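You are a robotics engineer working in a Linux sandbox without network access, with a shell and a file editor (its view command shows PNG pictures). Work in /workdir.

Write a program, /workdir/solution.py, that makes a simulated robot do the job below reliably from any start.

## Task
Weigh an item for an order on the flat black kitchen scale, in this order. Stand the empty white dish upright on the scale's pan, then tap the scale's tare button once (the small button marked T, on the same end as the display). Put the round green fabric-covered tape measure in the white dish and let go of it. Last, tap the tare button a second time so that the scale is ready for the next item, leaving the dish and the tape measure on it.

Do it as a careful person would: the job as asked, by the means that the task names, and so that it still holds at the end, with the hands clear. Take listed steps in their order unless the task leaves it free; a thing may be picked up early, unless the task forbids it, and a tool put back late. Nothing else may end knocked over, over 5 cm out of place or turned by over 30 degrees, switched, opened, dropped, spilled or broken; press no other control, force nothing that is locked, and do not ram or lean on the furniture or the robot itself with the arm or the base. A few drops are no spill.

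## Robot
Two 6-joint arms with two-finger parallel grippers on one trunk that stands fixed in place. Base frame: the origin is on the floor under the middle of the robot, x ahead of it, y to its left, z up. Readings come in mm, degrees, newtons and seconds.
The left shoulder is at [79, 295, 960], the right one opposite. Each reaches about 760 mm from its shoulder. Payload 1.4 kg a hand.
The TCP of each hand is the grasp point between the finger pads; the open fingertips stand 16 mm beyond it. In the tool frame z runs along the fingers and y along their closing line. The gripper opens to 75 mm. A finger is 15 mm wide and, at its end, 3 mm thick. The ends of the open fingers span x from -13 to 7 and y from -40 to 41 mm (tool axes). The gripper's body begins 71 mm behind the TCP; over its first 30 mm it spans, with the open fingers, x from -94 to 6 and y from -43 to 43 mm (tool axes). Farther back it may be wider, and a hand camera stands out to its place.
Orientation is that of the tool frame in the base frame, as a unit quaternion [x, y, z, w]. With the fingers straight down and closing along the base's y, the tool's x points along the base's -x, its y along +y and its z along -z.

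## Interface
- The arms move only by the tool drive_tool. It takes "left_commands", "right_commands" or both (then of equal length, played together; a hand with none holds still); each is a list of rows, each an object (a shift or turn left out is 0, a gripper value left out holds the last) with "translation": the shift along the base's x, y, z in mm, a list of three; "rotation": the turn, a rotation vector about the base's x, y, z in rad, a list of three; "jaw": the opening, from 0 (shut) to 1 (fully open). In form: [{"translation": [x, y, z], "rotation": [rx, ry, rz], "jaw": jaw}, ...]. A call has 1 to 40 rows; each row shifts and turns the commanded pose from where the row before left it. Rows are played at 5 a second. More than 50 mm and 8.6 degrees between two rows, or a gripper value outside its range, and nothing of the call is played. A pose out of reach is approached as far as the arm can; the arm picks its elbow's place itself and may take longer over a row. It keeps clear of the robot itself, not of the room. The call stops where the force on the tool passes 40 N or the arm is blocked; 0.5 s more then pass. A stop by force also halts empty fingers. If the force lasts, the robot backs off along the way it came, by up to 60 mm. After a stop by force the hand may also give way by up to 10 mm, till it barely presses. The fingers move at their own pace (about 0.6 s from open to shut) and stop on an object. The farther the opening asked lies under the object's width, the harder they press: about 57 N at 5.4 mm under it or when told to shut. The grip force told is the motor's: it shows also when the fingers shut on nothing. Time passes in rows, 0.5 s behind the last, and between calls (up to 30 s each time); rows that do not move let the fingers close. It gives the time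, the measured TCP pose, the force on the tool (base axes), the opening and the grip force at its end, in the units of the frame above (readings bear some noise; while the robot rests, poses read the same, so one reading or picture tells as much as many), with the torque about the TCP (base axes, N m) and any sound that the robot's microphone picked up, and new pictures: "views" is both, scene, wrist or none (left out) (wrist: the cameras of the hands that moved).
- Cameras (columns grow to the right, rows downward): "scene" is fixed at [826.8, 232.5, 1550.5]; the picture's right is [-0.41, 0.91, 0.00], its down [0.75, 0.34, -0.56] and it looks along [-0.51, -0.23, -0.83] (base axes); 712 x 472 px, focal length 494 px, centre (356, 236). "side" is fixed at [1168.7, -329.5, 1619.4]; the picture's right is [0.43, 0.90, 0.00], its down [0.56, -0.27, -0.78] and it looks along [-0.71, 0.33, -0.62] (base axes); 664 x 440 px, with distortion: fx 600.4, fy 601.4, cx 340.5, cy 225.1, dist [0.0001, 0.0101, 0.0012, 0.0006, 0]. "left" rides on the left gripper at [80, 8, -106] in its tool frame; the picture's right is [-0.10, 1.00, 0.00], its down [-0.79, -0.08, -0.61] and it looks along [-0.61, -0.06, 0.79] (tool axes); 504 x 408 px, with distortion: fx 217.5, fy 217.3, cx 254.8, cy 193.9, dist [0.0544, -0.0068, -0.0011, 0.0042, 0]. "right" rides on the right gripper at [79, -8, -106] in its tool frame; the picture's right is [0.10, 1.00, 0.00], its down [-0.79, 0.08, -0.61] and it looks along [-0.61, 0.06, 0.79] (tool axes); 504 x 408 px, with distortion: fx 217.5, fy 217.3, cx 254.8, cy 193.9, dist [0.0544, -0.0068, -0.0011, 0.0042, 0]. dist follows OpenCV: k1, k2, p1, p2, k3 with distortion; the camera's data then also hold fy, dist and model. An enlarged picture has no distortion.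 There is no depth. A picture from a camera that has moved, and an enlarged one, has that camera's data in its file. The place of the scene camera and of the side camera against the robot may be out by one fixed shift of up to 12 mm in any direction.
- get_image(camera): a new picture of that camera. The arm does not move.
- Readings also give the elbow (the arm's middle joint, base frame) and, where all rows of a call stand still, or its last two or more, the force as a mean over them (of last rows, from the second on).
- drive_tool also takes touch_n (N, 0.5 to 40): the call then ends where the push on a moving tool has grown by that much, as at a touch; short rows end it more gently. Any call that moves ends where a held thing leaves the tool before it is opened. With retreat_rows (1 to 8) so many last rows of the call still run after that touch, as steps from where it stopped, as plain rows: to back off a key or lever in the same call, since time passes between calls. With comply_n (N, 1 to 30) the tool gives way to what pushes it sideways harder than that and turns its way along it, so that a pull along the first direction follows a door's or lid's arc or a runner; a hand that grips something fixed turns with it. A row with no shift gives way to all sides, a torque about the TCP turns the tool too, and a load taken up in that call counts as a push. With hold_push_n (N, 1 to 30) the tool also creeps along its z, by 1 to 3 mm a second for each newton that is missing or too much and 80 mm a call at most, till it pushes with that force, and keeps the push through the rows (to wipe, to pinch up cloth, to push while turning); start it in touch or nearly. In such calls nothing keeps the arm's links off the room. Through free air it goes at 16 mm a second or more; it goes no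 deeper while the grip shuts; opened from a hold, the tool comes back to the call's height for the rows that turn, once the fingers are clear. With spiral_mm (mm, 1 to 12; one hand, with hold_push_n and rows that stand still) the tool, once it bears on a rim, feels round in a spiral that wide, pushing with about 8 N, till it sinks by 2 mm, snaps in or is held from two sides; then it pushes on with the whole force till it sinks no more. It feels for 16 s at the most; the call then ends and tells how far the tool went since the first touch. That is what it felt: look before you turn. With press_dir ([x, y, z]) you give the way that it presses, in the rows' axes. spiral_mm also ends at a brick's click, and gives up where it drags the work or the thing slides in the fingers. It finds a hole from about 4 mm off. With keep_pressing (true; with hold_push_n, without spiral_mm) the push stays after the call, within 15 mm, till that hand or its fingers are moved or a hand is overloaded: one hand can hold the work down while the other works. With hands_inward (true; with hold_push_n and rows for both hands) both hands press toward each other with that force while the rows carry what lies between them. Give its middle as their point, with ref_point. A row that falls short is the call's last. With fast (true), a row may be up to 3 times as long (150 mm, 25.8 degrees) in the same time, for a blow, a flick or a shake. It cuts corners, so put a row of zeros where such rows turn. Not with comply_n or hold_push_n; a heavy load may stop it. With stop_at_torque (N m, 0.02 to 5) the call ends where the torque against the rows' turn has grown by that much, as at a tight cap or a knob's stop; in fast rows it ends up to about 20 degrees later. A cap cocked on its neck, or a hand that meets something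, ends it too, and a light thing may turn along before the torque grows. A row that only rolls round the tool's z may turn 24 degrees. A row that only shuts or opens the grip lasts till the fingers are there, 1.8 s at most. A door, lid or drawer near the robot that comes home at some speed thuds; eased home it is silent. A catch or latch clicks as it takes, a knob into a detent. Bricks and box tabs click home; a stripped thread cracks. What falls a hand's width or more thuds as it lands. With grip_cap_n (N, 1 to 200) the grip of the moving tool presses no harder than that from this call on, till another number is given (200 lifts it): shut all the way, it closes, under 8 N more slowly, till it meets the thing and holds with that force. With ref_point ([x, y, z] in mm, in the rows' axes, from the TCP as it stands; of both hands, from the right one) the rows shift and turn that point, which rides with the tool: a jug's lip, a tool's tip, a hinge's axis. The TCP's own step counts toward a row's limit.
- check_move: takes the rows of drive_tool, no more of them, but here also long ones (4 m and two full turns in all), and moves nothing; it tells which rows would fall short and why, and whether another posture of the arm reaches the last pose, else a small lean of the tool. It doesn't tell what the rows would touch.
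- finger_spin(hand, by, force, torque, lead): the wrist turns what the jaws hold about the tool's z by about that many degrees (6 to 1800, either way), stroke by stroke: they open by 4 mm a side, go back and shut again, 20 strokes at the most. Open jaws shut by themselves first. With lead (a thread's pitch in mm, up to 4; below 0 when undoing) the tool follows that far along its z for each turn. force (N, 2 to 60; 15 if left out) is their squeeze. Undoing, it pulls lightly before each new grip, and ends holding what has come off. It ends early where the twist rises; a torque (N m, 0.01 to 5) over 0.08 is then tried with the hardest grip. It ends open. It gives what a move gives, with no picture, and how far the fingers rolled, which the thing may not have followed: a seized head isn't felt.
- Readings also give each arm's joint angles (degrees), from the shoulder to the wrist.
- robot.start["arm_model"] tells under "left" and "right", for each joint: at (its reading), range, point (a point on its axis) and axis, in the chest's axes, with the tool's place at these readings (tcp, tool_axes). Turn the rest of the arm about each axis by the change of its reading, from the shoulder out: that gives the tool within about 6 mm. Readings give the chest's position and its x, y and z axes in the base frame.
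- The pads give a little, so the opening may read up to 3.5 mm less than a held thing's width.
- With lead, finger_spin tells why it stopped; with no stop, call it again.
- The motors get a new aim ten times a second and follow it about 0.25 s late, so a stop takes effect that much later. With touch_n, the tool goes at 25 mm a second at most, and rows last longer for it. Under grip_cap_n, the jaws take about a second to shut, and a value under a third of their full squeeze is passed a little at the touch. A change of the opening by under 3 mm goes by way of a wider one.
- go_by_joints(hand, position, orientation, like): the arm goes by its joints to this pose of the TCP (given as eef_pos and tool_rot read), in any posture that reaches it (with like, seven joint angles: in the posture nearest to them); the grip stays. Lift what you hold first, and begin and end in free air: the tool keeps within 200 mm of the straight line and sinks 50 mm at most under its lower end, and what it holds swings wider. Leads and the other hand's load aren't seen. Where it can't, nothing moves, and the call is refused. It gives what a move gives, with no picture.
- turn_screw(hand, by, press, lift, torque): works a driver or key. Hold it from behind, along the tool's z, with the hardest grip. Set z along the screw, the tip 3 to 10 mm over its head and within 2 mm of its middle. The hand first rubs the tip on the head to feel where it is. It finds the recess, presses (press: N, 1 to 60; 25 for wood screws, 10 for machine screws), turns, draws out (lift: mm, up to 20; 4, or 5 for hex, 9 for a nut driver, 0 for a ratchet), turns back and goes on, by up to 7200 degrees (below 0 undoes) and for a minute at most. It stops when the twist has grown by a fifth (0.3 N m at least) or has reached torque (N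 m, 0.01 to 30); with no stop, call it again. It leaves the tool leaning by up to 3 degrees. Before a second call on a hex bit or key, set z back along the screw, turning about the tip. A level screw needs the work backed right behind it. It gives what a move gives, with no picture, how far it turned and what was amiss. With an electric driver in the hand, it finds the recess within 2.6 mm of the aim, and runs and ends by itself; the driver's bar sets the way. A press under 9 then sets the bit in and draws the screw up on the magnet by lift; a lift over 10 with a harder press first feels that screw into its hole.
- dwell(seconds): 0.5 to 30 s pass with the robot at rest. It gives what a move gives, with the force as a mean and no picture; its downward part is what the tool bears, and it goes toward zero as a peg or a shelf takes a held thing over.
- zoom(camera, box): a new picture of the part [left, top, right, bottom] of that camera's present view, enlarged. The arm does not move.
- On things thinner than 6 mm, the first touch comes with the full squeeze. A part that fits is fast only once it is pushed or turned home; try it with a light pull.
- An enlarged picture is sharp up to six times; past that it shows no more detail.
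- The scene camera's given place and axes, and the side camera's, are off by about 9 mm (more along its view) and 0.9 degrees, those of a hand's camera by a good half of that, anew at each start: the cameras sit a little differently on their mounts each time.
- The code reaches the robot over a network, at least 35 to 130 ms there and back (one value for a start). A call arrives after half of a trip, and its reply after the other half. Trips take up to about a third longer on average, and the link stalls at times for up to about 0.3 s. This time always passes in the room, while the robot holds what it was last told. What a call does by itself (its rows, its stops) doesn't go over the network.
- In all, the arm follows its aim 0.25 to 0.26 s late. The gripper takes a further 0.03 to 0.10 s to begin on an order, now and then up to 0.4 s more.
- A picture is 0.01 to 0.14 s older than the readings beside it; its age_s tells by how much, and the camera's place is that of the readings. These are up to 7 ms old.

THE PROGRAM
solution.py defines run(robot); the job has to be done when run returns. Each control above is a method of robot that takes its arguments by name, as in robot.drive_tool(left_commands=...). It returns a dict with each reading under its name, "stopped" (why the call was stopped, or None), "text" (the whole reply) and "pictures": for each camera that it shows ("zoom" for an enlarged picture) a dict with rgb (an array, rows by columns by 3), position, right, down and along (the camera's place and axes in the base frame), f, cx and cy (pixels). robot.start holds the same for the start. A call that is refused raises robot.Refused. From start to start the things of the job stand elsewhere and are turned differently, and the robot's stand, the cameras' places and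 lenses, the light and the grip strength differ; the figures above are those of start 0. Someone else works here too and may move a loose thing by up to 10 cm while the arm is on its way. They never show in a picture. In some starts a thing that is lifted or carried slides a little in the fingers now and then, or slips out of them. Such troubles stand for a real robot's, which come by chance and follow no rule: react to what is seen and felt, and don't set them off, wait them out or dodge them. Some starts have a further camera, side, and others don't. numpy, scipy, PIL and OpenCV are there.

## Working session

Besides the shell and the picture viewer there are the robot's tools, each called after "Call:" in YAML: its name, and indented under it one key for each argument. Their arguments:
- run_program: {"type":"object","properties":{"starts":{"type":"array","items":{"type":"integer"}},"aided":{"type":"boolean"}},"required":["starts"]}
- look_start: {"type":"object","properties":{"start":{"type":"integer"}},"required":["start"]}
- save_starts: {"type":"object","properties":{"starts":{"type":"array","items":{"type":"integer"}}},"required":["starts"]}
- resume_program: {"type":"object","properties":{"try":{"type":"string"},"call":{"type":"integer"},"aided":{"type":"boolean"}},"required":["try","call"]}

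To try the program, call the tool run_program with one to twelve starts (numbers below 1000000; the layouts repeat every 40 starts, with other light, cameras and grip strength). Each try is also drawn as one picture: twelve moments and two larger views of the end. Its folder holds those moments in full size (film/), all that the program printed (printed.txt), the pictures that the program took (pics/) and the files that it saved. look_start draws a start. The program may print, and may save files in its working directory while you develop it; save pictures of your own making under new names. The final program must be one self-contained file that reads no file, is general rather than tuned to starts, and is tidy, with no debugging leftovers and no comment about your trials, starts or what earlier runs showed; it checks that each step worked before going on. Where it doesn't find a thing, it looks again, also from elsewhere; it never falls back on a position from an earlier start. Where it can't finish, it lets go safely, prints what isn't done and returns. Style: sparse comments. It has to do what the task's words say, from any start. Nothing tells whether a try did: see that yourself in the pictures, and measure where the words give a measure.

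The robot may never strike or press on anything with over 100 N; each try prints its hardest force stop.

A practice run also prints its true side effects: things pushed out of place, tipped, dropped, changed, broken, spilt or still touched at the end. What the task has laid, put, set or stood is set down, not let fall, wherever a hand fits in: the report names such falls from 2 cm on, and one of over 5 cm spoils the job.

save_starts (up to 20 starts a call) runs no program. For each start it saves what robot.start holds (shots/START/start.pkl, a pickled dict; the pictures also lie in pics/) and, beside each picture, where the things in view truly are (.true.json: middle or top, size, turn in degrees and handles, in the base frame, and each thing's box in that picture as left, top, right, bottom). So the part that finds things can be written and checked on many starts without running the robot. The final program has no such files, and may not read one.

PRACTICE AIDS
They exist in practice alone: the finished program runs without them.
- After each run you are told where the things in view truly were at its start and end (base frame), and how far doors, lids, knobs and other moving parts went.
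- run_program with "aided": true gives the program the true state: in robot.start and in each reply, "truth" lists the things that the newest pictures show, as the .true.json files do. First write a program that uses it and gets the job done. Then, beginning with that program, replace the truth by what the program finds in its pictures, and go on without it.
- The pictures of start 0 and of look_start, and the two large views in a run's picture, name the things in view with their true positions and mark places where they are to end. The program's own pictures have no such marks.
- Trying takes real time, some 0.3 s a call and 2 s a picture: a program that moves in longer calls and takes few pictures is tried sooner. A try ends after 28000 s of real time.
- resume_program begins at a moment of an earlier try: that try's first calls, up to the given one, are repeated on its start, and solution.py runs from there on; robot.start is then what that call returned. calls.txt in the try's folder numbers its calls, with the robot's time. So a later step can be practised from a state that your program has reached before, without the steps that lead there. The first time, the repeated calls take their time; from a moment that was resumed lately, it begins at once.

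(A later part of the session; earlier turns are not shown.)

Call:
run_program:
  starts: [40,41,42,43,44,45,46,48,49,50]
  aided: true

```text
start 40: the program ran to its end; ended at 132 s after 133 calls; force stops 0; side effects: none; picture: runs/014_start40/film.png
truly, at the start (base frame, mm): glazed bead dish middle [348.0, 175.0, 772.0], turned 33.0 degrees; kitchen scale pan top [479.0, -16.0, 778.0], turned -45.0 degrees; kitchen scale tare button middle [445.0, -128.0, 779.0], slid to -0.0 (shut 0.0, open 2.0); fabric covered tape measure middle [614.0, 167.0, 790.0], turned -105.0 degrees; resin pendant middle [387.0, 324.0, 763.0], turned -15.0 degrees; resin pendant middle [363.0, 366.0, 763.0], turned -40.0 degrees; kitchen scale middle [467.0, -28.0, 769.0], turned -45.0 degrees; round nose pliers handle middle [486.0, 303.0, 764.0], turned to -0.0 degrees (shut 0.0, open 13.0); resin pendant middle [321.0, 390.0, 763.0], turned -65.0 degrees; round nose pliers middle [510.0, 316.0, 764.0], turned -37.0 degrees; spinner switch middle [508.0, 400.0, 802.0], turned to -20.0 degrees (shut -20.0, open 20.0); small glue tube middle [559.0, 157.0, 771.0], turned -4.0 degrees; long beading needle middle [593.0, 117.0, 827.0], turned -107.0 degrees; long beading needle middle [596.0, 118.0, 827.0], turned -108.0 degrees; glue tube cap middle [557.0, 120.0, 770.0], turned -4.0 degrees; small glue tube middle [575.0, 165.0, 769.0], turned -3.0 degrees
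truly, at the end (base frame, mm): glazed bead dish middle [481.0, -16.0, 790.0], turned 31.0 degrees; kitchen scale pan top [479.0, -16.0, 778.0], turned -45.0 degrees; kitchen scale tare button middle [445.0, -128.0, 779.0], slid to -0.0 (shut 0.0, open 2.0); fabric covered tape measure middle [480.0, -15.0, 796.0], turned -143.0 degrees; resin pendant middle [387.0, 324.0, 763.0], turned -15.0 degrees; resin pendant middle [363.0, 366.0, 763.0], turned -40.0 degrees; resin pendant middle [321.0, 390.0, 763.0], turned -65.0 degrees; round nose pliers handle middle [486.0, 303.0, 764.0], turned to -0.0 degrees (shut 0.0, open 13.0); spinner switch middle [508.0, 400.0, 802.0], turned to -20.0 degrees (shut -20.0, open 20.0); round nose pliers middle [510.0, 316.0, 764.0], turned -37.0 degrees; silver bangle middle [276.0, 467.0, 763.0], turned -45.0 degrees; clear spinner bowl middle [559.0, 445.0, 822.0], turned -45.0 degrees; brass ring middle [209.0, 484.0, 762.0], turned -45.0 degrees; spinner turntable middle [559.0, 445.0, 801.0], turned to 0.0 degrees (shut 0.0, open 360.0); electric bead spinner middle [549.0, 436.0, 778.0], turned -45.0 degrees; curing lamp start button middle [473.0, 551.0, 827.0], slid to -0.0 (shut 0.0, open 2.0)
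truly, parts that move: kitchen scale tare button slides from 0 (shut) to 2 (open) mm: -0 at the start, -0 to -0 on the way, -0 at the end; round nose pliers handle turns from 0 (shut) to 13 (open) degrees: -0 at the start, -0 to -0 on the way, -0 at the end; spinner switch turns from -20 (shut) to 20 (open) degrees: -20 at the start, -20 to -20 on the way, -20 at the end; spinner turntable turns from 0 (shut) to 360 (open) degrees: 0 at the start, 0 to 0 on the way, 0 at the end; curing lamp start button slides from 0 (shut) to 2 (open) mm: -0 at the start, -0 to -0 on the way, -0 at the end; tape measure rewind button slides from 0 (shut) to 1 (open) mm: -0 at the start, -0 to -0 on the way, -0 at the end; tape measure pull tab slides from 0 (shut) to 1500 (open) mm: 0 at the start, 0 to 0 on the way, 0 at the end

start 41: the program ran to its end; ended at 135 s after 145 calls; force stops 0; side effects: none; picture: runs/014_start41/film.png
truly, at the start (base frame, mm): glazed bead dish middle [276.0, 85.0, 772.0], turned 99.0 degrees; kitchen scale pan top [444.0, -51.0, 778.0], turned -45.0 degrees; kitchen scale tare button middle [409.0, -163.0, 779.0], slid to -0.0 (shut 0.0, open 2.0); fabric covered tape measure middle [579.0, 132.0, 790.0], turned -105.0 degrees; resin pendant middle [351.0, 289.0, 763.0], turned -15.0 degrees; kitchen scale middle [431.0, -63.0, 769.0], turned -45.0 degrees; resin pendant middle [327.0, 331.0, 763.0], turned -40.0 degrees; round nose pliers handle middle [450.0, 268.0, 764.0], turned to -0.0 degrees (shut 0.0, open 13.0); long beading needle middle [556.0, 82.0, 826.0], turned -108.0 degrees; long beading needle middle [557.0, 82.0, 826.0], turned -108.0 degrees; long beading needle middle [558.0, 82.0, 827.0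], turned -107.0 degrees; long beading needle middle [561.0, 83.0, 827.0], turned -108.0 degrees; small glue tube middle [524.0, 122.0, 771.0], turned -4.0 degrees; resin pendant middle [286.0, 355.0, 763.0], turned -65.0 degrees; glue tube cap middle [521.0, 84.0, 770.0], turned -4.0 degrees; round nose pliers middle [475.0, 280.0, 764.0], turned -37.0 degrees
truly, at the end (base frame, mm): glazed bead dish middle [445.0, -51.0, 790.0], turned 82.0 degrees; kitchen scale pan top [444.0, -51.0, 778.0], turned -45.0 degrees; kitchen scale tare button middle [409.0, -163.0, 779.0], slid to -0.0 (shut 0.0, open 2.0); fabric covered tape measure middle [445.0, -51.0, 796.0], turned -144.0 degrees; resin pendant middle [351.0, 289.0, 763.0], turned -15.0 degrees; resin pendant middle [327.0, 331.0, 763.0], turned -40.0 degrees; spinner switch middle [472.0, 365.0, 802.0], turned to -20.0 degrees (shut -20.0, open 20.0); resin pendant middle [286.0, 355.0, 763.0], turned -65.0 degrees; round nose pliers handle middle [450.0, 268.0, 764.0], turned to -0.0 degrees (shut 0.0, open 13.0); round nose pliers middle [475.0, 280.0, 764.0], turned -37.0 degrees; clear spinner bowl middle [523.0, 410.0, 822.0], turned -45.0 degrees; spinner turntable middle [523.0, 410.0, 801.0], turned to 0.0 degrees (shut 0.0, open 360.0); silver bangle middle [240.0, 431.0, 763.0], turned -45.0 degrees; electric bead spinner middle [514.0, 401.0, 778.0], turned -45.0 degrees; curing lamp start button middle [437.0, 516.0, 827.0], slid to -0.0 (shut 0.0, open 2.0); tape measure rewind button middle [442.0, -51.0, 808.0], slid to -0.0 (shut 0.0, open 1.0)
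truly, parts that move: kitchen scale tare button slides from 0 (shut) to 2 (open) mm: -0 at the start, -0 to -0 on the way, -0 at the end; round nose pliers handle turns from 0 (shut) to 13 (open) degrees: -0 at the start, -0 to -0 on the way, -0 at the end; spinner switch turns from -20 (shut) to 20 (open) degrees: -20 at the start, -20 to -20 on the way, -20 at the end; spinner turntable turns from 0 (shut) to 360 (open) degrees: 0 at the start, 0 to 0 on the way, 0 at the end; curing lamp start button slides from 0 (shut) to 2 (open) mm: -0 at the start, -0 to -0 on the way, -0 at the end; tape measure rewind button slides from 0 (shut) to 1 (open) mm: -0 at the start, -0 to -0 on the way, -0 at the end; tape measure pull tab slides from 0 (shut) to 1500 (open) mm: 0 at the start, 0 to 0 on the way, -0 at the end

start 42: the program ran to its end; ended at 129 s after 129 calls; force stops 0; side effects: none; picture: runs/014_start42/film.png
truly, at the start (base frame, mm): glazed bead dish middle [334.0, 58.0, 772.0], turned 156.0 degrees; kitchen scale pan top [515.0, -51.0, 778.0], turned -45.0 degrees; kitchen scale tare button middle [480.0, -163.0, 779.0], slid to -0.0 (shut 0.0, open 2.0); fabric covered tape measure middle [649.0, 132.0, 790.0], turned -105.0 degrees; resin pendant middle [422.0, 289.0, 763.0], turned -15.0 degrees; resin pendant middle [398.0, 331.0, 763.0], turned -40.0 degrees; resin pendant middle [356.0, 355.0, 763.0], turned -65.0 degrees; round nose pliers handle middle [521.0, 268.0, 764.0], turned to -0.0 degrees (shut 0.0, open 13.0); kitchen scale middle [502.0, -63.0, 769.0], turned -45.0 degrees; round nose pliers middle [545.0, 280.0, 764.0], turned -37.0 degrees; spinner switch middle [543.0, 365.0, 802.0], turned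 to -20.0 degrees (shut -20.0, open 20.0); silver bangle middle [311.0, 431.0, 763.0], turned -45.0 degrees; small glue tube middle [594.0, 122.0, 771.0], turned -4.0 degrees; tool drawer middle [331.0, 218.0, 641.0], slid to 0.0 (shut 0.0, open 320.0); glue tube cap middle [592.0, 84.0, 770.0], turned -4.0 degrees; small glue tube middle [610.0, 130.0, 769.0], turned -3.0 degrees
truly, at the end (base frame, mm): glazed bead dish middle [514.0, -52.0, 790.0], turned 156.0 degrees; kitchen scale pan top [515.0, -51.0, 778.0], turned -45.0 degrees; kitchen scale tare button middle [480.0, -163.0, 779.0], slid to -0.0 (shut 0.0, open 2.0); fabric covered tape measure middle [513.0, -51.0, 796.0], turned -140.0 degrees; resin pendant middle [356.0, 355.0, 763.0], turned -65.0 degrees; resin pendant middle [398.0, 331.0, 763.0], turned -40.0 degrees; resin pendant middle [422.0, 289.0, 763.0], turned -15.0 degrees; silver bangle middle [311.0, 431.0, 763.0], turned -45.0 degrees; spinner switch middle [543.0, 365.0, 802.0], turned to -20.0 degrees (shut -20.0, open 20.0); brass ring middle [244.0, 449.0, 762.0], turned -45.0 degrees; round nose pliers handle middle [521.0, 268.0, 764.0], turned to -0.0 degrees (shut 0.0, open 13.0); round nose pliers middle [545.0, 280.0, 764.0], turned -37.0 degrees; curing lamp start button middle [508.0, 516.0, 827.0], slid to -0.0 (shut 0.0, open 2.0); clear spinner bowl middle [594.0, 410.0, 822.0], turned -45.0 degrees; measuring jug middle [191.0, 552.0, 832.0], turned 140.0 degrees; spinner turntable middle [594.0, 410.0, 801.0], turned to 0.0 degrees (shut 0.0, open 360.0)
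truly, parts that move: kitchen scale tare button slides from 0 (shut) to 2 (open) mm: -0 at the start, -0 to -0 on the way, -0 at the end; round nose pliers handle turns from 0 (shut) to 13 (open) degrees: -0 at the start, -0 to -0 on the way, -0 at the end; spinner switch turns from -20 (shut) to 20 (open) degrees: -20 at the start, -20 to -20 on the way, -20 at the end; tool drawer slides from 0 (shut) to 320 (open) mm: 0 at the start, 0 to 0 on the way, 0 at the end; curing lamp start button slides from 0 (shut) to 2 (open) mm: -0 at the start, -0 to -0 on the way, -0 at the end; spinner turntable turns from 0 (shut) to 360 (open) degrees: 0 at the start, 0 to 0 on the way, 0 at the end; tape measure rewind button slides from 0 (shut) to 1 (open) mm: -0 at the start, -0 to -0 on the way, -0 at the end; tape measure pull tab slides from 0 (shut) to 1500 (open) mm: 0 at the start, 0 to 0 on the way, -0 at the end

start 43: the program ran to its end; ended at 149 s after 167 calls; force stops 0; side effects: none; picture: runs/014_start43/film.png
truly, at the start (base frame, mm): glazed bead dish middle [274.0, 92.0, 772.0], turned -93.0 degrees; kitchen scale pan top [515.0, -51.0, 778.0], turned -45.0 degrees; kitchen scale tare button middle [480.0, -163.0, 779.0], slid to -0.0 (shut 0.0, open 2.0); fabric covered tape measure middle [649.0, 132.0, 790.0], turned -105.0 degrees; resin pendant middle [422.0, 289.0, 763.0], turned -15.0 degrees; resin pendant middle [398.0, 331.0, 763.0], turned -40.0 degrees; resin pendant middle [357.0, 355.0, 763.0], turned -65.0 degrees; round nose pliers handle middle [521.0, 268.0, 764.0], turned to -0.0 degrees (shut 0.0, open 13.0); tool drawer middle [331.0, 218.0, 641.0], slid to 0.0 (shut 0.0, open 320.0); kitchen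 scale middle [502.0, -64.0, 769.0], turned -45.0 degrees; silver bangle middle [311.0, 431.0, 763.0], turned -45.0 degrees; round nose pliers middle [546.0, 280.0, 764.0], turned -37.0 degrees; brass ring middle [244.0, 449.0, 762.0], turned -45.0 degrees; small glue tube middle [594.0, 122.0, 771.0], turned -4.0 degrees; spinner switch middle [543.0, 365.0, 802.0], turned to -20.0 degrees (shut -20.0, open 20.0); glue tube cap middle [592.0, 84.0, 770.0], turned -4.0 degrees
truly, at the end (base frame, mm): glazed bead dish middle [517.0, -50.0, 790.0], turned -127.0 degrees; kitchen scale pan top [515.0, -51.0, 778.0], turned -45.0 degrees; kitchen scale tare button middle [480.0, -163.0, 779.0], slid to -0.0 (shut 0.0, open 2.0); fabric covered tape measure middle [516.0, -48.0, 796.0], turned -139.0 degrees; resin pendant middle [357.0, 355.0, 763.0], turned -65.0 degrees; resin pendant middle [398.0, 331.0, 763.0], turned -40.0 degrees; resin pendant middle [422.0, 289.0, 763.0], turned -15.0 degrees; silver bangle middle [311.0, 431.0, 763.0], turned -45.0 degrees; brass ring middle [244.0, 449.0, 762.0], turned -45.0 degrees; spinner switch middle [543.0, 365.0, 802.0], turned to -20.0 degrees (shut -20.0, open 20.0); round nose pliers handle middle [521.0, 268.0, 764.0], turned to -0.0 degrees (shut 0.0, open 13.0); round nose pliers middle [546.0, 280.0, 764.0], turned -37.0 degrees; curing lamp start button middle [508.0, 515.0, 827.0], slid to -0.0 (shut 0.0, open 2.0); measuring jug middle [191.0, 552.0, 832.0], turned 140.0 degrees; clear spinner bowl middle [594.0, 410.0, 822.0], turned -45.0 degrees; spinner turntable middle [594.0, 410.0, 801.0], turned to 0.0 degrees (shut 0.0, open 360.0)
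truly, parts that move: kitchen scale tare button slides from 0 (shut) to 2 (open) mm: -0 at the start, -0 to -0 on the way, -0 at the end; round nose pliers handle turns from 0 (shut) to 13 (open) degrees: -0 at the start, -0 to -0 on the way, -0 at the end; tool drawer slides from 0 (shut) to 320 (open) mm: 0 at the start, 0 to 0 on the way, 0 at the end; spinner switch turns from -20 (shut) to 20 (open) degrees: -20 at the start, -20 to -20 on the way, -20 at the end; curing lamp start button slides from 0 (shut) to 2 (open) mm: -0 at the start, -0 to -0 on the way, -0 at the end; spinner turntable turns from 0 (shut) to 360 (open) degrees: 0 at the start, 0 to 0 on the way, 0 at the end; cleaner start button slides from 0 (shut) to 2 (open) mm: -0 at the start, -0 to -0 on the way, -0 at the end; tape measure rewind button slides from 0 (shut) to 1 (open) mm: -0 at the start, -0 to -0 on the way, -0 at the end

start 44: the program ran to its end; ended at 140 s after 138 calls; force stops 0; side effects: none; picture: runs/014_start44/film.png
truly, at the start (base frame, mm): glazed bead dish middle [231.0, 72.0, 772.0], turned -38.0 degrees; kitchen scale pan top [515.0, -51.0, 778.0], turned -45.0 degrees; kitchen scale tare button middle [480.0, -163.0, 779.0], slid to -0.0 (shut 0.0, open 2.0); fabric covered tape measure middle [649.0, 132.0, 790.0], turned -105.0 degrees; kitchen scale middle [502.0, -64.0, 769.0], turned -45.0 degrees; resin pendant middle [422.0, 289.0, 763.0], turned -15.0 degrees; resin pendant middle [398.0, 331.0, 763.0], turned -40.0 degrees; resin pendant middle [357.0, 355.0, 763.0], turned -65.0 degrees; round nose pliers handle middle [521.0, 268.0, 764.0], turned to -0.0 degrees (shut 0.0, open 13.0); silver bangle middle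 [311.0, 431.0, 763.0], turned -45.0 degrees; round nose pliers middle [546.0, 280.0, 764.0], turned -37.0 degrees; glue tube cap middle [592.0, 84.0, 770.0], turned -4.0 degrees; tool drawer middle [331.0, 218.0, 641.0], slid to 0.0 (shut 0.0, open 320.0); brass ring middle [244.0, 449.0, 762.0], turned -45.0 degrees; spinner switch middle [543.0, 365.0, 802.0], turned to -20.0 degrees (shut -20.0, open 20.0); small glue tube middle [594.0, 122.0, 771.0], turned -4.0 degrees
truly, at the end (base frame, mm): glazed bead dish middle [515.0, -53.0, 790.0], turned -113.0 degrees; kitchen scale pan top [515.0, -51.0, 778.0], turned -45.0 degrees; kitchen scale tare button middle [480.0, -163.0, 779.0], slid to -0.0 (shut 0.0, open 2.0); fabric covered tape measure middle [515.0, -52.0, 796.0], turned -143.0 degrees; resin pendant middle [357.0, 355.0, 763.0], turned -65.0 degrees; resin pendant middle [398.0, 331.0, 763.0], turned -40.0 degrees; resin pendant middle [422.0, 289.0, 763.0], turned -15.0 degrees; silver bangle middle [311.0, 431.0, 763.0], turned -45.0 degrees; brass ring middle [244.0, 449.0, 762.0], turned -45.0 degrees; spinner switch middle [543.0, 365.0, 802.0], turned to -20.0 degrees (shut -20.0, open 20.0); round nose pliers handle middle [521.0, 268.0, 764.0], turned to -0.0 degrees (shut 0.0, open 13.0); round nose pliers middle [546.0, 280.0, 764.0], turned -37.0 degrees; curing lamp start button middle [508.0, 515.0, 827.0], slid to -0.0 (shut 0.0, open 2.0); measuring jug middle [191.0, 552.0, 832.0], turned 140.0 degrees; clear spinner bowl middle [594.0, 410.0, 822.0], turned -45.0 degrees; spinner turntable middle [594.0, 410.0, 801.0], turned to 0.0 degrees (shut 0.0, open 360.0)
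truly, parts that move: kitchen scale tare button slides from 0 (shut) to 2 (open) mm: -0 at the start, -0 to -0 on the way, -0 at the end; round nose pliers handle turns from 0 (shut) to 13 (open) degrees: -0 at the start, -0 to -0 on the way, -0 at the end; tool drawer slides from 0 (shut) to 320 (open) mm: 0 at the start, 0 to 0 on the way, 0 at the end; spinner switch turns from -20 (shut) to 20 (open) degrees: -20 at the start, -20 to -20 on the way, -20 at the end; curing lamp start button slides from 0 (shut) to 2 (open) mm: -0 at the start, -0 to -0 on the way, -0 at the end; spinner turntable turns from 0 (shut) to 360 (open) degrees: 0 at the start, 0 to 0 on the way, 0 at the end; tape measure rewind button slides from 0 (shut) to 1 (open) mm: -0 at the start, -0 to -0 on the way, -0 at the end; tape measure pull tab slides from 0 (shut) to 1500 (open) mm: 0 at the start, 0 to 0 on the way, 0 at the end

start 45: the program ran to its end; ended at 142 s after 137 calls; force stops 0; side effects: none; picture: runs/014_start45/film.png
truly, at the start (base frame, mm): glazed bead dish middle [368.0, 78.0, 772.0], turned -97.0 degrees; kitchen scale pan top [479.0, -86.0, 778.0], turned -45.0 degrees; kitchen scale tare button middle [445.0, -199.0, 779.0], slid to -0.0 (shut 0.0, open 2.0); fabric covered tape measure middle [614.0, 96.0, 790.0], turned -105.0 degrees; kitchen scale middle [467.0, -99.0, 769.0], turned -45.0 degrees; resin pendant middle [387.0, 254.0, 763.0], turned -15.0 degrees; resin pendant middle [363.0, 295.0, 763.0], turned -40.0 degrees; round nose pliers handle middle [486.0, 233.0, 764.0], turned to -0.0 degrees (shut 0.0, open 13.0); resin pendant middle [321.0, 320.0, 763.0], turned -65.0 degrees; long beading needle middle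 [591.0, 46.0, 826.0], turned -108.0 degrees; small glue tube middle [559.0, 87.0, 771.0], turned -4.0 degrees; long beading needle middle [592.0, 47.0, 826.0], turned -108.0 degrees; long beading needle middle [593.0, 46.0, 827.0], turned -107.0 degrees; glue tube cap middle [557.0, 49.0, 770.0], turned -4.0 degrees; long beading needle middle [596.0, 48.0, 827.0], turned -108.0 degrees; round nose pliers middle [510.0, 245.0, 764.0], turned -37.0 degrees
truly, at the end (base frame, mm): glazed bead dish middle [477.0, -87.0, 790.0], turned -98.0 degrees; kitchen scale pan top [479.0, -86.0, 778.0], turned -45.0 degrees; kitchen scale tare button middle [445.0, -199.0, 779.0], slid to -0.0 (shut 0.0, open 2.0); fabric covered tape measure middle [478.0, -86.0, 796.0], turned -139.0 degrees; resin pendant middle [321.0, 320.0, 763.0], turned -65.0 degrees; resin pendant middle [363.0, 295.0, 763.0], turned -40.0 degrees; resin pendant middle [387.0, 254.0, 763.0], turned -15.0 degrees; silver bangle middle [276.0, 396.0, 763.0], turned -45.0 degrees; spinner switch middle [508.0, 330.0, 802.0], turned to -20.0 degrees (shut -20.0, open 20.0); round nose pliers handle middle [486.0, 233.0, 764.0], turned to -0.0 degrees (shut 0.0, open 13.0); brass ring middle [209.0, 414.0, 762.0], turned -45.0 degrees; curing lamp start button middle [473.0, 480.0, 827.0], slid to -0.0 (shut 0.0, open 2.0); round nose pliers middle [510.0, 245.0, 764.0], turned -37.0 degrees; clear spinner bowl middle [559.0, 375.0, 822.0], turned -45.0 degrees; spinner turntable middle [559.0, 375.0, 801.0], turned to 0.0 degrees (shut 0.0, open 360.0); tape measure rewind button middle [474.0, -87.0, 808.0], slid to -0.0 (shut 0.0, open 1.0)
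truly, parts that move: kitchen scale tare button slides from 0 (shut) to 2 (open) mm: -0 at the start, -0 to -0 on the way, -0 at the end; round nose pliers handle turns from 0 (shut) to 13 (open) degrees: -0 at the start, -0 to -0 on the way, -0 at the end; spinner switch turns from -20 (shut) to 20 (open) degrees: -20 at the start, -20 to -20 on the way, -20 at the end; curing lamp start button slides from 0 (shut) to 2 (open) mm: -0 at the start, -0 to -0 on the way, -0 at the end; spinner turntable turns from 0 (shut) to 360 (open) degrees: 0 at the start, 0 to 0 on the way, 0 at the end; tape measure rewind button slides from 0 (shut) to 1 (open) mm: -0 at the start, -0 to -0 on the way, -0 at the end; tape measure pull tab slides from 0 (shut) to 1500 (open) mm: 0 at the start, 0 to 0 on the way, 0 at the end

start 46: the program ran to its end; ended at 146 s after 148 calls; force stops 0; side effects: none; picture: runs/014_start46/film.png
truly, at the start (base frame, mm): glazed bead dish middle [296.0, 196.0, 772.0], turned -110.0 degrees; kitchen scale pan top [515.0, 20.0, 778.0], turned -45.0 degrees; kitchen scale tare button middle [480.0, -92.0, 779.0], slid to -0.0 (shut 0.0, open 2.0); fabric covered tape measure middle [649.0, 203.0, 790.0], turned -105.0 degrees; kitchen scale middle [502.0, 7.0, 769.0], turned -45.0 degrees; resin pendant middle [422.0, 360.0, 763.0], turned -15.0 degrees; resin pendant middle [398.0, 402.0, 763.0], turned -40.0 degrees; resin pendant middle [356.0, 426.0, 763.0], turned -65.0 degrees; round nose pliers handle middle [521.0, 339.0, 764.0], turned to -0.0 degrees (shut 0.0, open 13.0); tool drawer middle [331.0, 289.0, 641.0], slid to 0.0 (shut 0.0, open 320.0); glue tube cap middle [592.0, 155.0, 770.0], turned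 -4.0 degrees; small glue tube middle [594.0, 193.0, 771.0], turned -4.0 degrees; round nose pliers middle [545.0, 351.0, 764.0], turned -37.0 degrees; silver bangle middle [311.0, 502.0, 763.0], turned -45.0 degrees; glue tube cap middle [608.0, 163.0, 770.0], turned -3.0 degrees; small glue tube middle [610.0, 201.0, 769.0], turned -3.0 degrees
truly, at the end (base frame, mm): glazed bead dish middle [517.0, 20.0, 790.0], turned -122.0 degrees; kitchen scale pan top [515.0, 20.0, 778.0], turned -45.0 degrees; kitchen scale tare button middle [480.0, -92.0, 779.0], slid to -0.0 (shut 0.0, open 2.0); fabric covered tape measure middle [516.0, 19.0, 796.0], turned -141.0 degrees; resin pendant middle [422.0, 360.0, 763.0], turned -15.0 degrees; resin pendant middle [398.0, 402.0, 763.0], turned -40.0 degrees; resin pendant middle [356.0, 426.0, 763.0], turned -65.0 degrees; round nose pliers handle middle [521.0, 339.0, 764.0], turned to -0.0 degrees (shut 0.0, open 13.0); round nose pliers middle [545.0, 351.0, 764.0], turned -37.0 degrees; spinner switch middle [543.0, 436.0, 802.0], turned to -20.0 degrees (shut -20.0, open 20.0); silver bangle middle [311.0, 502.0, 763.0], turned -45.0 degrees; brass ring middle [244.0, 520.0, 762.0], turned -45.0 degrees; tool drawer middle [331.0, 289.0, 641.0], slid to 0.0 (shut 0.0, open 320.0); small glue tube middle [594.0, 193.0, 771.0], turned -4.0 degrees; clear spinner bowl middle [594.0, 481.0, 822.0], turned -45.0 degrees; small glue tube middle [610.0, 201.0, 769.0], turned -3.0 degrees
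truly, parts that move: kitchen scale tare button slides from 0 (shut) to 2 (open) mm: -0 at the start, -0 to -0 on the way, -0 at the end; round nose pliers handle turns from 0 (shut) to 13 (open) degrees: -0 at the start, -0 to -0 on the way, -0 at the end; tool drawer slides from 0 (shut) to 320 (open) mm: 0 at the start, 0 to 0 on the way, 0 at the end; spinner switch turns from -20 (shut) to 20 (open) degrees: -20 at the start, -20 to -20 on the way, -20 at the end; tape measure rewind button slides from 0 (shut) to 1 (open) mm: -0 at the start, -0 to -0 on the way, -0 at the end; tape measure pull tab slides from 0 (shut) to 1500 (open) mm: 0 at the start, 0 to 0 on the way, 0 at the end

start 48: the program ran to its end; ended at 137 s after 136 calls; force stops 0; side effects: none; picture: runs/014_start48/film.png
truly, at the start (base frame, mm): glazed bead dish middle [271.0, 66.0, 772.0], turned -28.0 degrees; kitchen scale pan top [515.0, -51.0, 778.0], turned -45.0 degrees; kitchen scale tare button middle [480.0, -163.0, 779.0], slid to -0.0 (shut 0.0, open 2.0); fabric covered tape measure middle [649.0, 132.0, 790.0], turned -105.0 degrees; resin pendant middle [422.0, 289.0, 763.0], turned -15.0 degrees; resin pendant middle [398.0, 331.0, 763.0], turned -40.0 degrees; resin pendant middle [356.0, 355.0, 763.0], turned -65.0 degrees; round nose pliers handle middle [521.0, 268.0, 764.0], turned to -0.0 degrees (shut 0.0, open 13.0); kitchen scale middle [502.0, -63.0, 769.0], turned -45.0 degrees; round nose pliers middle [545.0, 280.0, 764.0], turned -37.0 degrees; tool drawer middle [331.0, 218.0, 641.0], slid to 0.0 (shut 0.0, open 320.0); silver bangle middle [311.0, 431.0, 763.0], turned -45.0 degrees; small glue tube middle [594.0, 122.0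, 771.0], turned -4.0 degrees; long beading needle middle [627.0, 82.0, 826.0], turned -108.0 degrees; long beading needle middle [628.0, 82.0, 826.0], turned -108.0 degrees; long beading needle middle [629.0, 82.0, 827.0], turned -107.0 degrees
truly, at the end (base frame, mm): glazed bead dish middle [510.0, -49.0, 790.0], turned -76.0 degrees; kitchen scale pan top [515.0, -51.0, 778.0], turned -45.0 degrees; kitchen scale tare button middle [480.0, -163.0, 779.0], slid to -0.0 (shut 0.0, open 2.0); fabric covered tape measure middle [510.0, -50.0, 796.0], turned -142.0 degrees; resin pendant middle [356.0, 355.0, 763.0], turned -65.0 degrees; resin pendant middle [398.0, 331.0, 763.0], turned -40.0 degrees; resin pendant middle [422.0, 289.0, 763.0], turned -15.0 degrees; silver bangle middle [311.0, 431.0, 763.0], turned -45.0 degrees; spinner switch middle [543.0, 365.0, 802.0], turned to -20.0 degrees (shut -20.0, open 20.0); round nose pliers handle middle [521.0, 268.0, 764.0], turned to -0.0 degrees (shut 0.0, open 13.0); brass ring middle [244.0, 449.0, 762.0], turned -45.0 degrees; round nose pliers middle [545.0, 280.0, 764.0], turned -37.0 degrees; curing lamp start button middle [508.0, 516.0, 827.0], slid to -0.0 (shut 0.0, open 2.0); clear spinner bowl middle [594.0, 410.0, 822.0], turned -45.0 degrees; spinner turntable middle [594.0, 410.0, 801.0], turned to 0.0 degrees (shut 0.0, open 360.0); electric bead spinner middle [584.0, 401.0, 778.0], turned -45.0 degrees
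truly, parts that move: kitchen scale tare button slides from 0 (shut) to 2 (open) mm: -0 at the start, -0 to -0 on the way, -0 at the end; round nose pliers handle turns from 0 (shut) to 13 (open) degrees: -0 at the start, -0 to -0 on the way, -0 at the end; tool drawer slides from 0 (shut) to 320 (open) mm: 0 at the start, 0 to 0 on the way, 0 at the end; spinner switch turns from -20 (shut) to 20 (open) degrees: -20 at the start, -20 to -20 on the way, -20 at the end; curing lamp start button slides from 0 (shut) to 2 (open) mm: -0 at the start, -0 to -0 on the way, -0 at the end; spinner turntable turns from 0 (shut) to 360 (open) degrees: 0 at the start, 0 to 0 on the way, 0 at the end; tape measure rewind button slides from 0 (shut) to 1 (open) mm: -0 at the start, -0 to -0 on the way, -0 at the end; tape measure pull tab slides from 0 (shut) to 1500 (open) mm: 0 at the start, 0 to 0 on the way, 0 at the end

start 49: the program ran to its end; ended at 127 s after 126 calls; force stops 0; side effects: none; picture: runs/014_start49/film.png
truly, at the start (base frame, mm): glazed bead dish middle [385.0, 156.0, 772.0], turned 12.0 degrees; kitchen scale pan top [515.0, 20.0, 778.0], turned -45.0 degrees; kitchen scale tare button middle [480.0, -92.0, 779.0], slid to -0.0 (shut 0.0, open 2.0); fabric covered tape measure middle [649.0, 203.0, 790.0], turned -105.0 degrees; resin pendant middle [422.0, 360.0, 763.0], turned -15.0 degrees; resin pendant middle [398.0, 402.0, 763.0], turned -40.0 degrees; resin pendant middle [356.0, 426.0, 763.0], turned -65.0 degrees; round nose pliers handle middle [521.0, 339.0, 764.0], turned to -0.0 degrees (shut 0.0, open 13.0); round nose pliers middle [545.0, 351.0, 764.0], turned -37.0 degrees; kitchen scale middle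 [502.0, 7.0, 769.0], turned -45.0 degrees; small glue tube middle [594.0, 193.0, 771.0], turned -4.0 degrees; tool drawer middle [331.0, 289.0, 641.0], slid to 0.0 (shut 0.0, open 320.0); glue tube cap middle [592.0, 155.0, 770.0], turned -4.0 degrees; long beading needle middle [627.0, 153.0, 826.0], turned -108.0 degrees; long beading needle middle [628.0, 153.0, 826.0], turned -108.0 degrees; long beading needle middle [629.0, 153.0, 827.0], turned -107.0 degrees
truly, at the end (base frame, mm): glazed bead dish middle [514.0, 23.0, 790.0], turned 8.0 degrees; kitchen scale pan top [515.0, 20.0, 778.0], turned -45.0 degrees; kitchen scale tare button middle [480.0, -92.0, 779.0], slid to -0.0 (shut 0.0, open 2.0); fabric covered tape measure middle [513.0, 25.0, 796.0], turned -139.0 degrees; resin pendant middle [422.0, 360.0, 763.0], turned -15.0 degrees; resin pendant middle [398.0, 402.0, 763.0], turned -40.0 degrees; resin pendant middle [356.0, 426.0, 763.0], turned -65.0 degrees; round nose pliers handle middle [521.0, 339.0, 764.0], turned to -0.0 degrees (shut 0.0, open 13.0); silver bangle middle [311.0, 502.0, 763.0], turned -45.0 degrees; round nose pliers middle [545.0, 351.0, 764.0], turned -37.0 degrees; spinner switch middle [543.0, 436.0, 802.0], turned to -20.0 degrees (shut -20.0, open 20.0); brass ring middle [244.0, 520.0, 762.0], turned -45.0 degrees; tool drawer middle [331.0, 289.0, 641.0], slid to 0.0 (shut 0.0, open 320.0); small glue tube middle [594.0, 193.0, 771.0], turned -4.0 degrees; clear spinner bowl middle [594.0, 481.0, 822.0], turned -45.0 degrees; small glue tube middle [610.0, 201.0, 769.0], turned -3.0 degrees
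truly, parts that move: kitchen scale tare button slides from 0 (shut) to 2 (open) mm: -0 at the start, -0 to -0 on the way, -0 at the end; round nose pliers handle turns from 0 (shut) to 13 (open) degrees: -0 at the start, -0 to -0 on the way, -0 at the end; tool drawer slides from 0 (shut) to 320 (open) mm: 0 at the start, 0 to 0 on the way, 0 at the end; spinner switch turns from -20 (shut) to 20 (open) degrees: -20 at the start, -20 to -20 on the way, -20 at the end; tape measure rewind button slides from 0 (shut) to 1 (open) mm: -0 at the start, -0 to -0 on the way, -0 at the end; tape measure pull tab slides from 0 (shut) to 1500 (open) mm: 0 at the start, 0 to 0.1 on the way, 0.1 at the end

start 50: the program ran to its end; ended at 121 s after 134 calls; force stops 0; side effects: none; picture: runs/014_start50/film.png
truly, at the start (base frame, mm): glazed bead dish middle [242.0, 116.0, 772.0], turned -119.0 degrees; kitchen scale pan top [444.0, -51.0, 778.0], turned -45.0 degrees; kitchen scale tare button middle [409.0, -163.0, 779.0], slid to -0.0 (shut 0.0, open 2.0); fabric covered tape measure middle [579.0, 132.0, 790.0], turned -105.0 degrees; resin pendant middle [352.0, 289.0, 763.0], turned -15.0 degrees; resin pendant middle [327.0, 331.0, 763.0], turned -40.0 degrees; round nose pliers handle middle [451.0, 268.0, 764.0], turned to -0.0 degrees (shut 0.0, open 13.0); resin pendant middle [286.0, 355.0, 763.0], turned -65.0 degrees; round nose pliers middle [475.0, 280.0, 764.0], turned -37.0 degrees; spinner switch middle [472.0, 365.0, 802.0], turned to -20.0 degrees (shut -20.0, open 20.0); small glue tube middle [524.0, 122.0, 771.0], turned -4.0 degrees; long beading needle middle [556.0, 82.0, 826.0], turned -108.0 degrees; long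 beading needle middle [557.0, 82.0, 826.0], turned -108.0 degrees; long beading needle middle [558.0, 82.0, 827.0], turned -107.0 degrees; long beading needle middle [561.0, 83.0, 827.0], turned -108.0 degrees; kitchen scale middle [431.0, -64.0, 769.0], turned -45.0 degrees
truly, at the end (base frame, mm): glazed bead dish middle [445.0, -50.0, 790.0], turned -143.0 degrees; kitchen scale pan top [444.0, -51.0, 778.0], turned -45.0 degrees; kitchen scale tare button middle [409.0, -163.0, 779.0], slid to -0.0 (shut 0.0, open 2.0); fabric covered tape measure middle [445.0, -49.0, 796.0], turned -143.0 degrees; resin pendant middle [352.0, 289.0, 763.0], turned -15.0 degrees; resin pendant middle [327.0, 331.0, 763.0], turned -40.0 degrees; spinner switch middle [472.0, 365.0, 802.0], turned to -20.0 degrees (shut -20.0, open 20.0); resin pendant middle [286.0, 355.0, 763.0], turned -65.0 degrees; round nose pliers handle middle [451.0, 268.0, 764.0], turned to -0.0 degrees (shut 0.0, open 13.0); round nose pliers middle [475.0, 280.0, 764.0], turned -37.0 degrees; clear spinner bowl middle [523.0, 410.0, 822.0], turned -45.0 degrees; silver bangle middle [240.0, 431.0, 763.0], turned -45.0 degrees; spinner turntable middle [523.0, 410.0, 801.0], turned to 0.0 degrees (shut 0.0, open 360.0); curing lamp start button middle [438.0, 515.0, 827.0], slid to -0.0 (shut 0.0, open 2.0); electric bead spinner middle [514.0, 401.0, 778.0], turned -45.0 degrees; tape measure rewind button middle [442.0, -51.0, 808.0], slid to -0.0 (shut 0.0, open 1.0)
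truly, parts that move: kitchen scale tare button slides from 0 (shut) to 2 (open) mm: -0 at the start, -0 to -0 on the way, -0 at the end; round nose pliers handle turns from 0 (shut) to 13 (open) degrees: -0 at the start, -0 to -0 on the way, -0 at the end; spinner switch turns from -20 (shut) to 20 (open) degrees: -20 at the start, -20 to -20 on the way, -20 at the end; spinner turntable turns from 0 (shut) to 360 (open) degrees: 0 at the start, 0 to 0 on the way, 0 at the end; curing lamp start button slides from 0 (shut) to 2 (open) mm: -0 at the start, -0 to -0 on the way, -0 at the end; tape measure rewind button slides from 0 (shut) to 1 (open) mm: -0 at the start, -0 to -0 on the way, -0 at the end; tape measure pull tab slides from 0 (shut) to 1500 (open) mm: 0 at the start, 0 to 0 on the way, 0 at the end
```

```bash
cd /workdir/dev; python3 brief.py '014*' q
```

```text
014_start40 |take_dish |put_dish |tare D40 click D29 |take_tape (l c5.6 -52/54) (l c5.7 -55/54) |put_tape |tare D41 click D30 **#52 Done.
014_start41 |take_dish |put_dish |tare D41 click D29 |take_tape (l c4.5 -54/54) (l c4.5 -54/54) |put_tape |tare D41 click D29 **#55 Done.
014_start42 |take_dish #8 right scale .39 x4; |put_dish |tare D40 click D30 |take_tape (l c6.8 -52/54) (l c7.0 -55/54) |put_tape |tare D41 click D30 **#53 Done.
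014_start43 |take_dish |put_dish |tare D41 click D30 |take_tape (l c5.4 -55/54) (l c5.6 -55/54) |put_tape |tare D42 click D30 **#59 Done.
014_start44 |take_dish |put_dish |tare D41 click D30 |take_tape (l c6.2 -55/54) #33 left tape .57 x11; (l c6.1 -55/54) |put_tape |tare D42 click D29 **#54 Done.
014_start45 |take_dish #8 right scale .55 x2; |put_dish |tare D40 click D29 |take_tape (l c5.8 -53/54) (l c6.4 -56/54) |put_tape |tare D42 click D29 **#55 Done.
014_start46 |take_dish |put_dish |tare D40 click D30 |take_tape (l c6.5 -54/54) (l c6.2 -54/54) |put_tape |tare D42 click D30 **#55 Done.
014_start48 |take_dish #7 right scale .53 x9; |put_dish |tare D41 click D29 |take_tape (l c6.5 -51/54) (l c5.8 -51/54) |put_tape |tare D42 click D29 **#53 Done.
014_start49 |take_dish |put_dish |tare D41 click D30 |take_tape (l c5.7 -55/54) (l c5.6 -55/54) |put_tape |tare D42 click D30 **#52 Done.
014_start50 |take_dish #8 right scale .43 x3; |put_dish |tare D41 click D30 |take_tape (l c4.4 -55/54) (l c4.4 -55/54) |put_tape |tare D42 click D30 **#53 Done.
```

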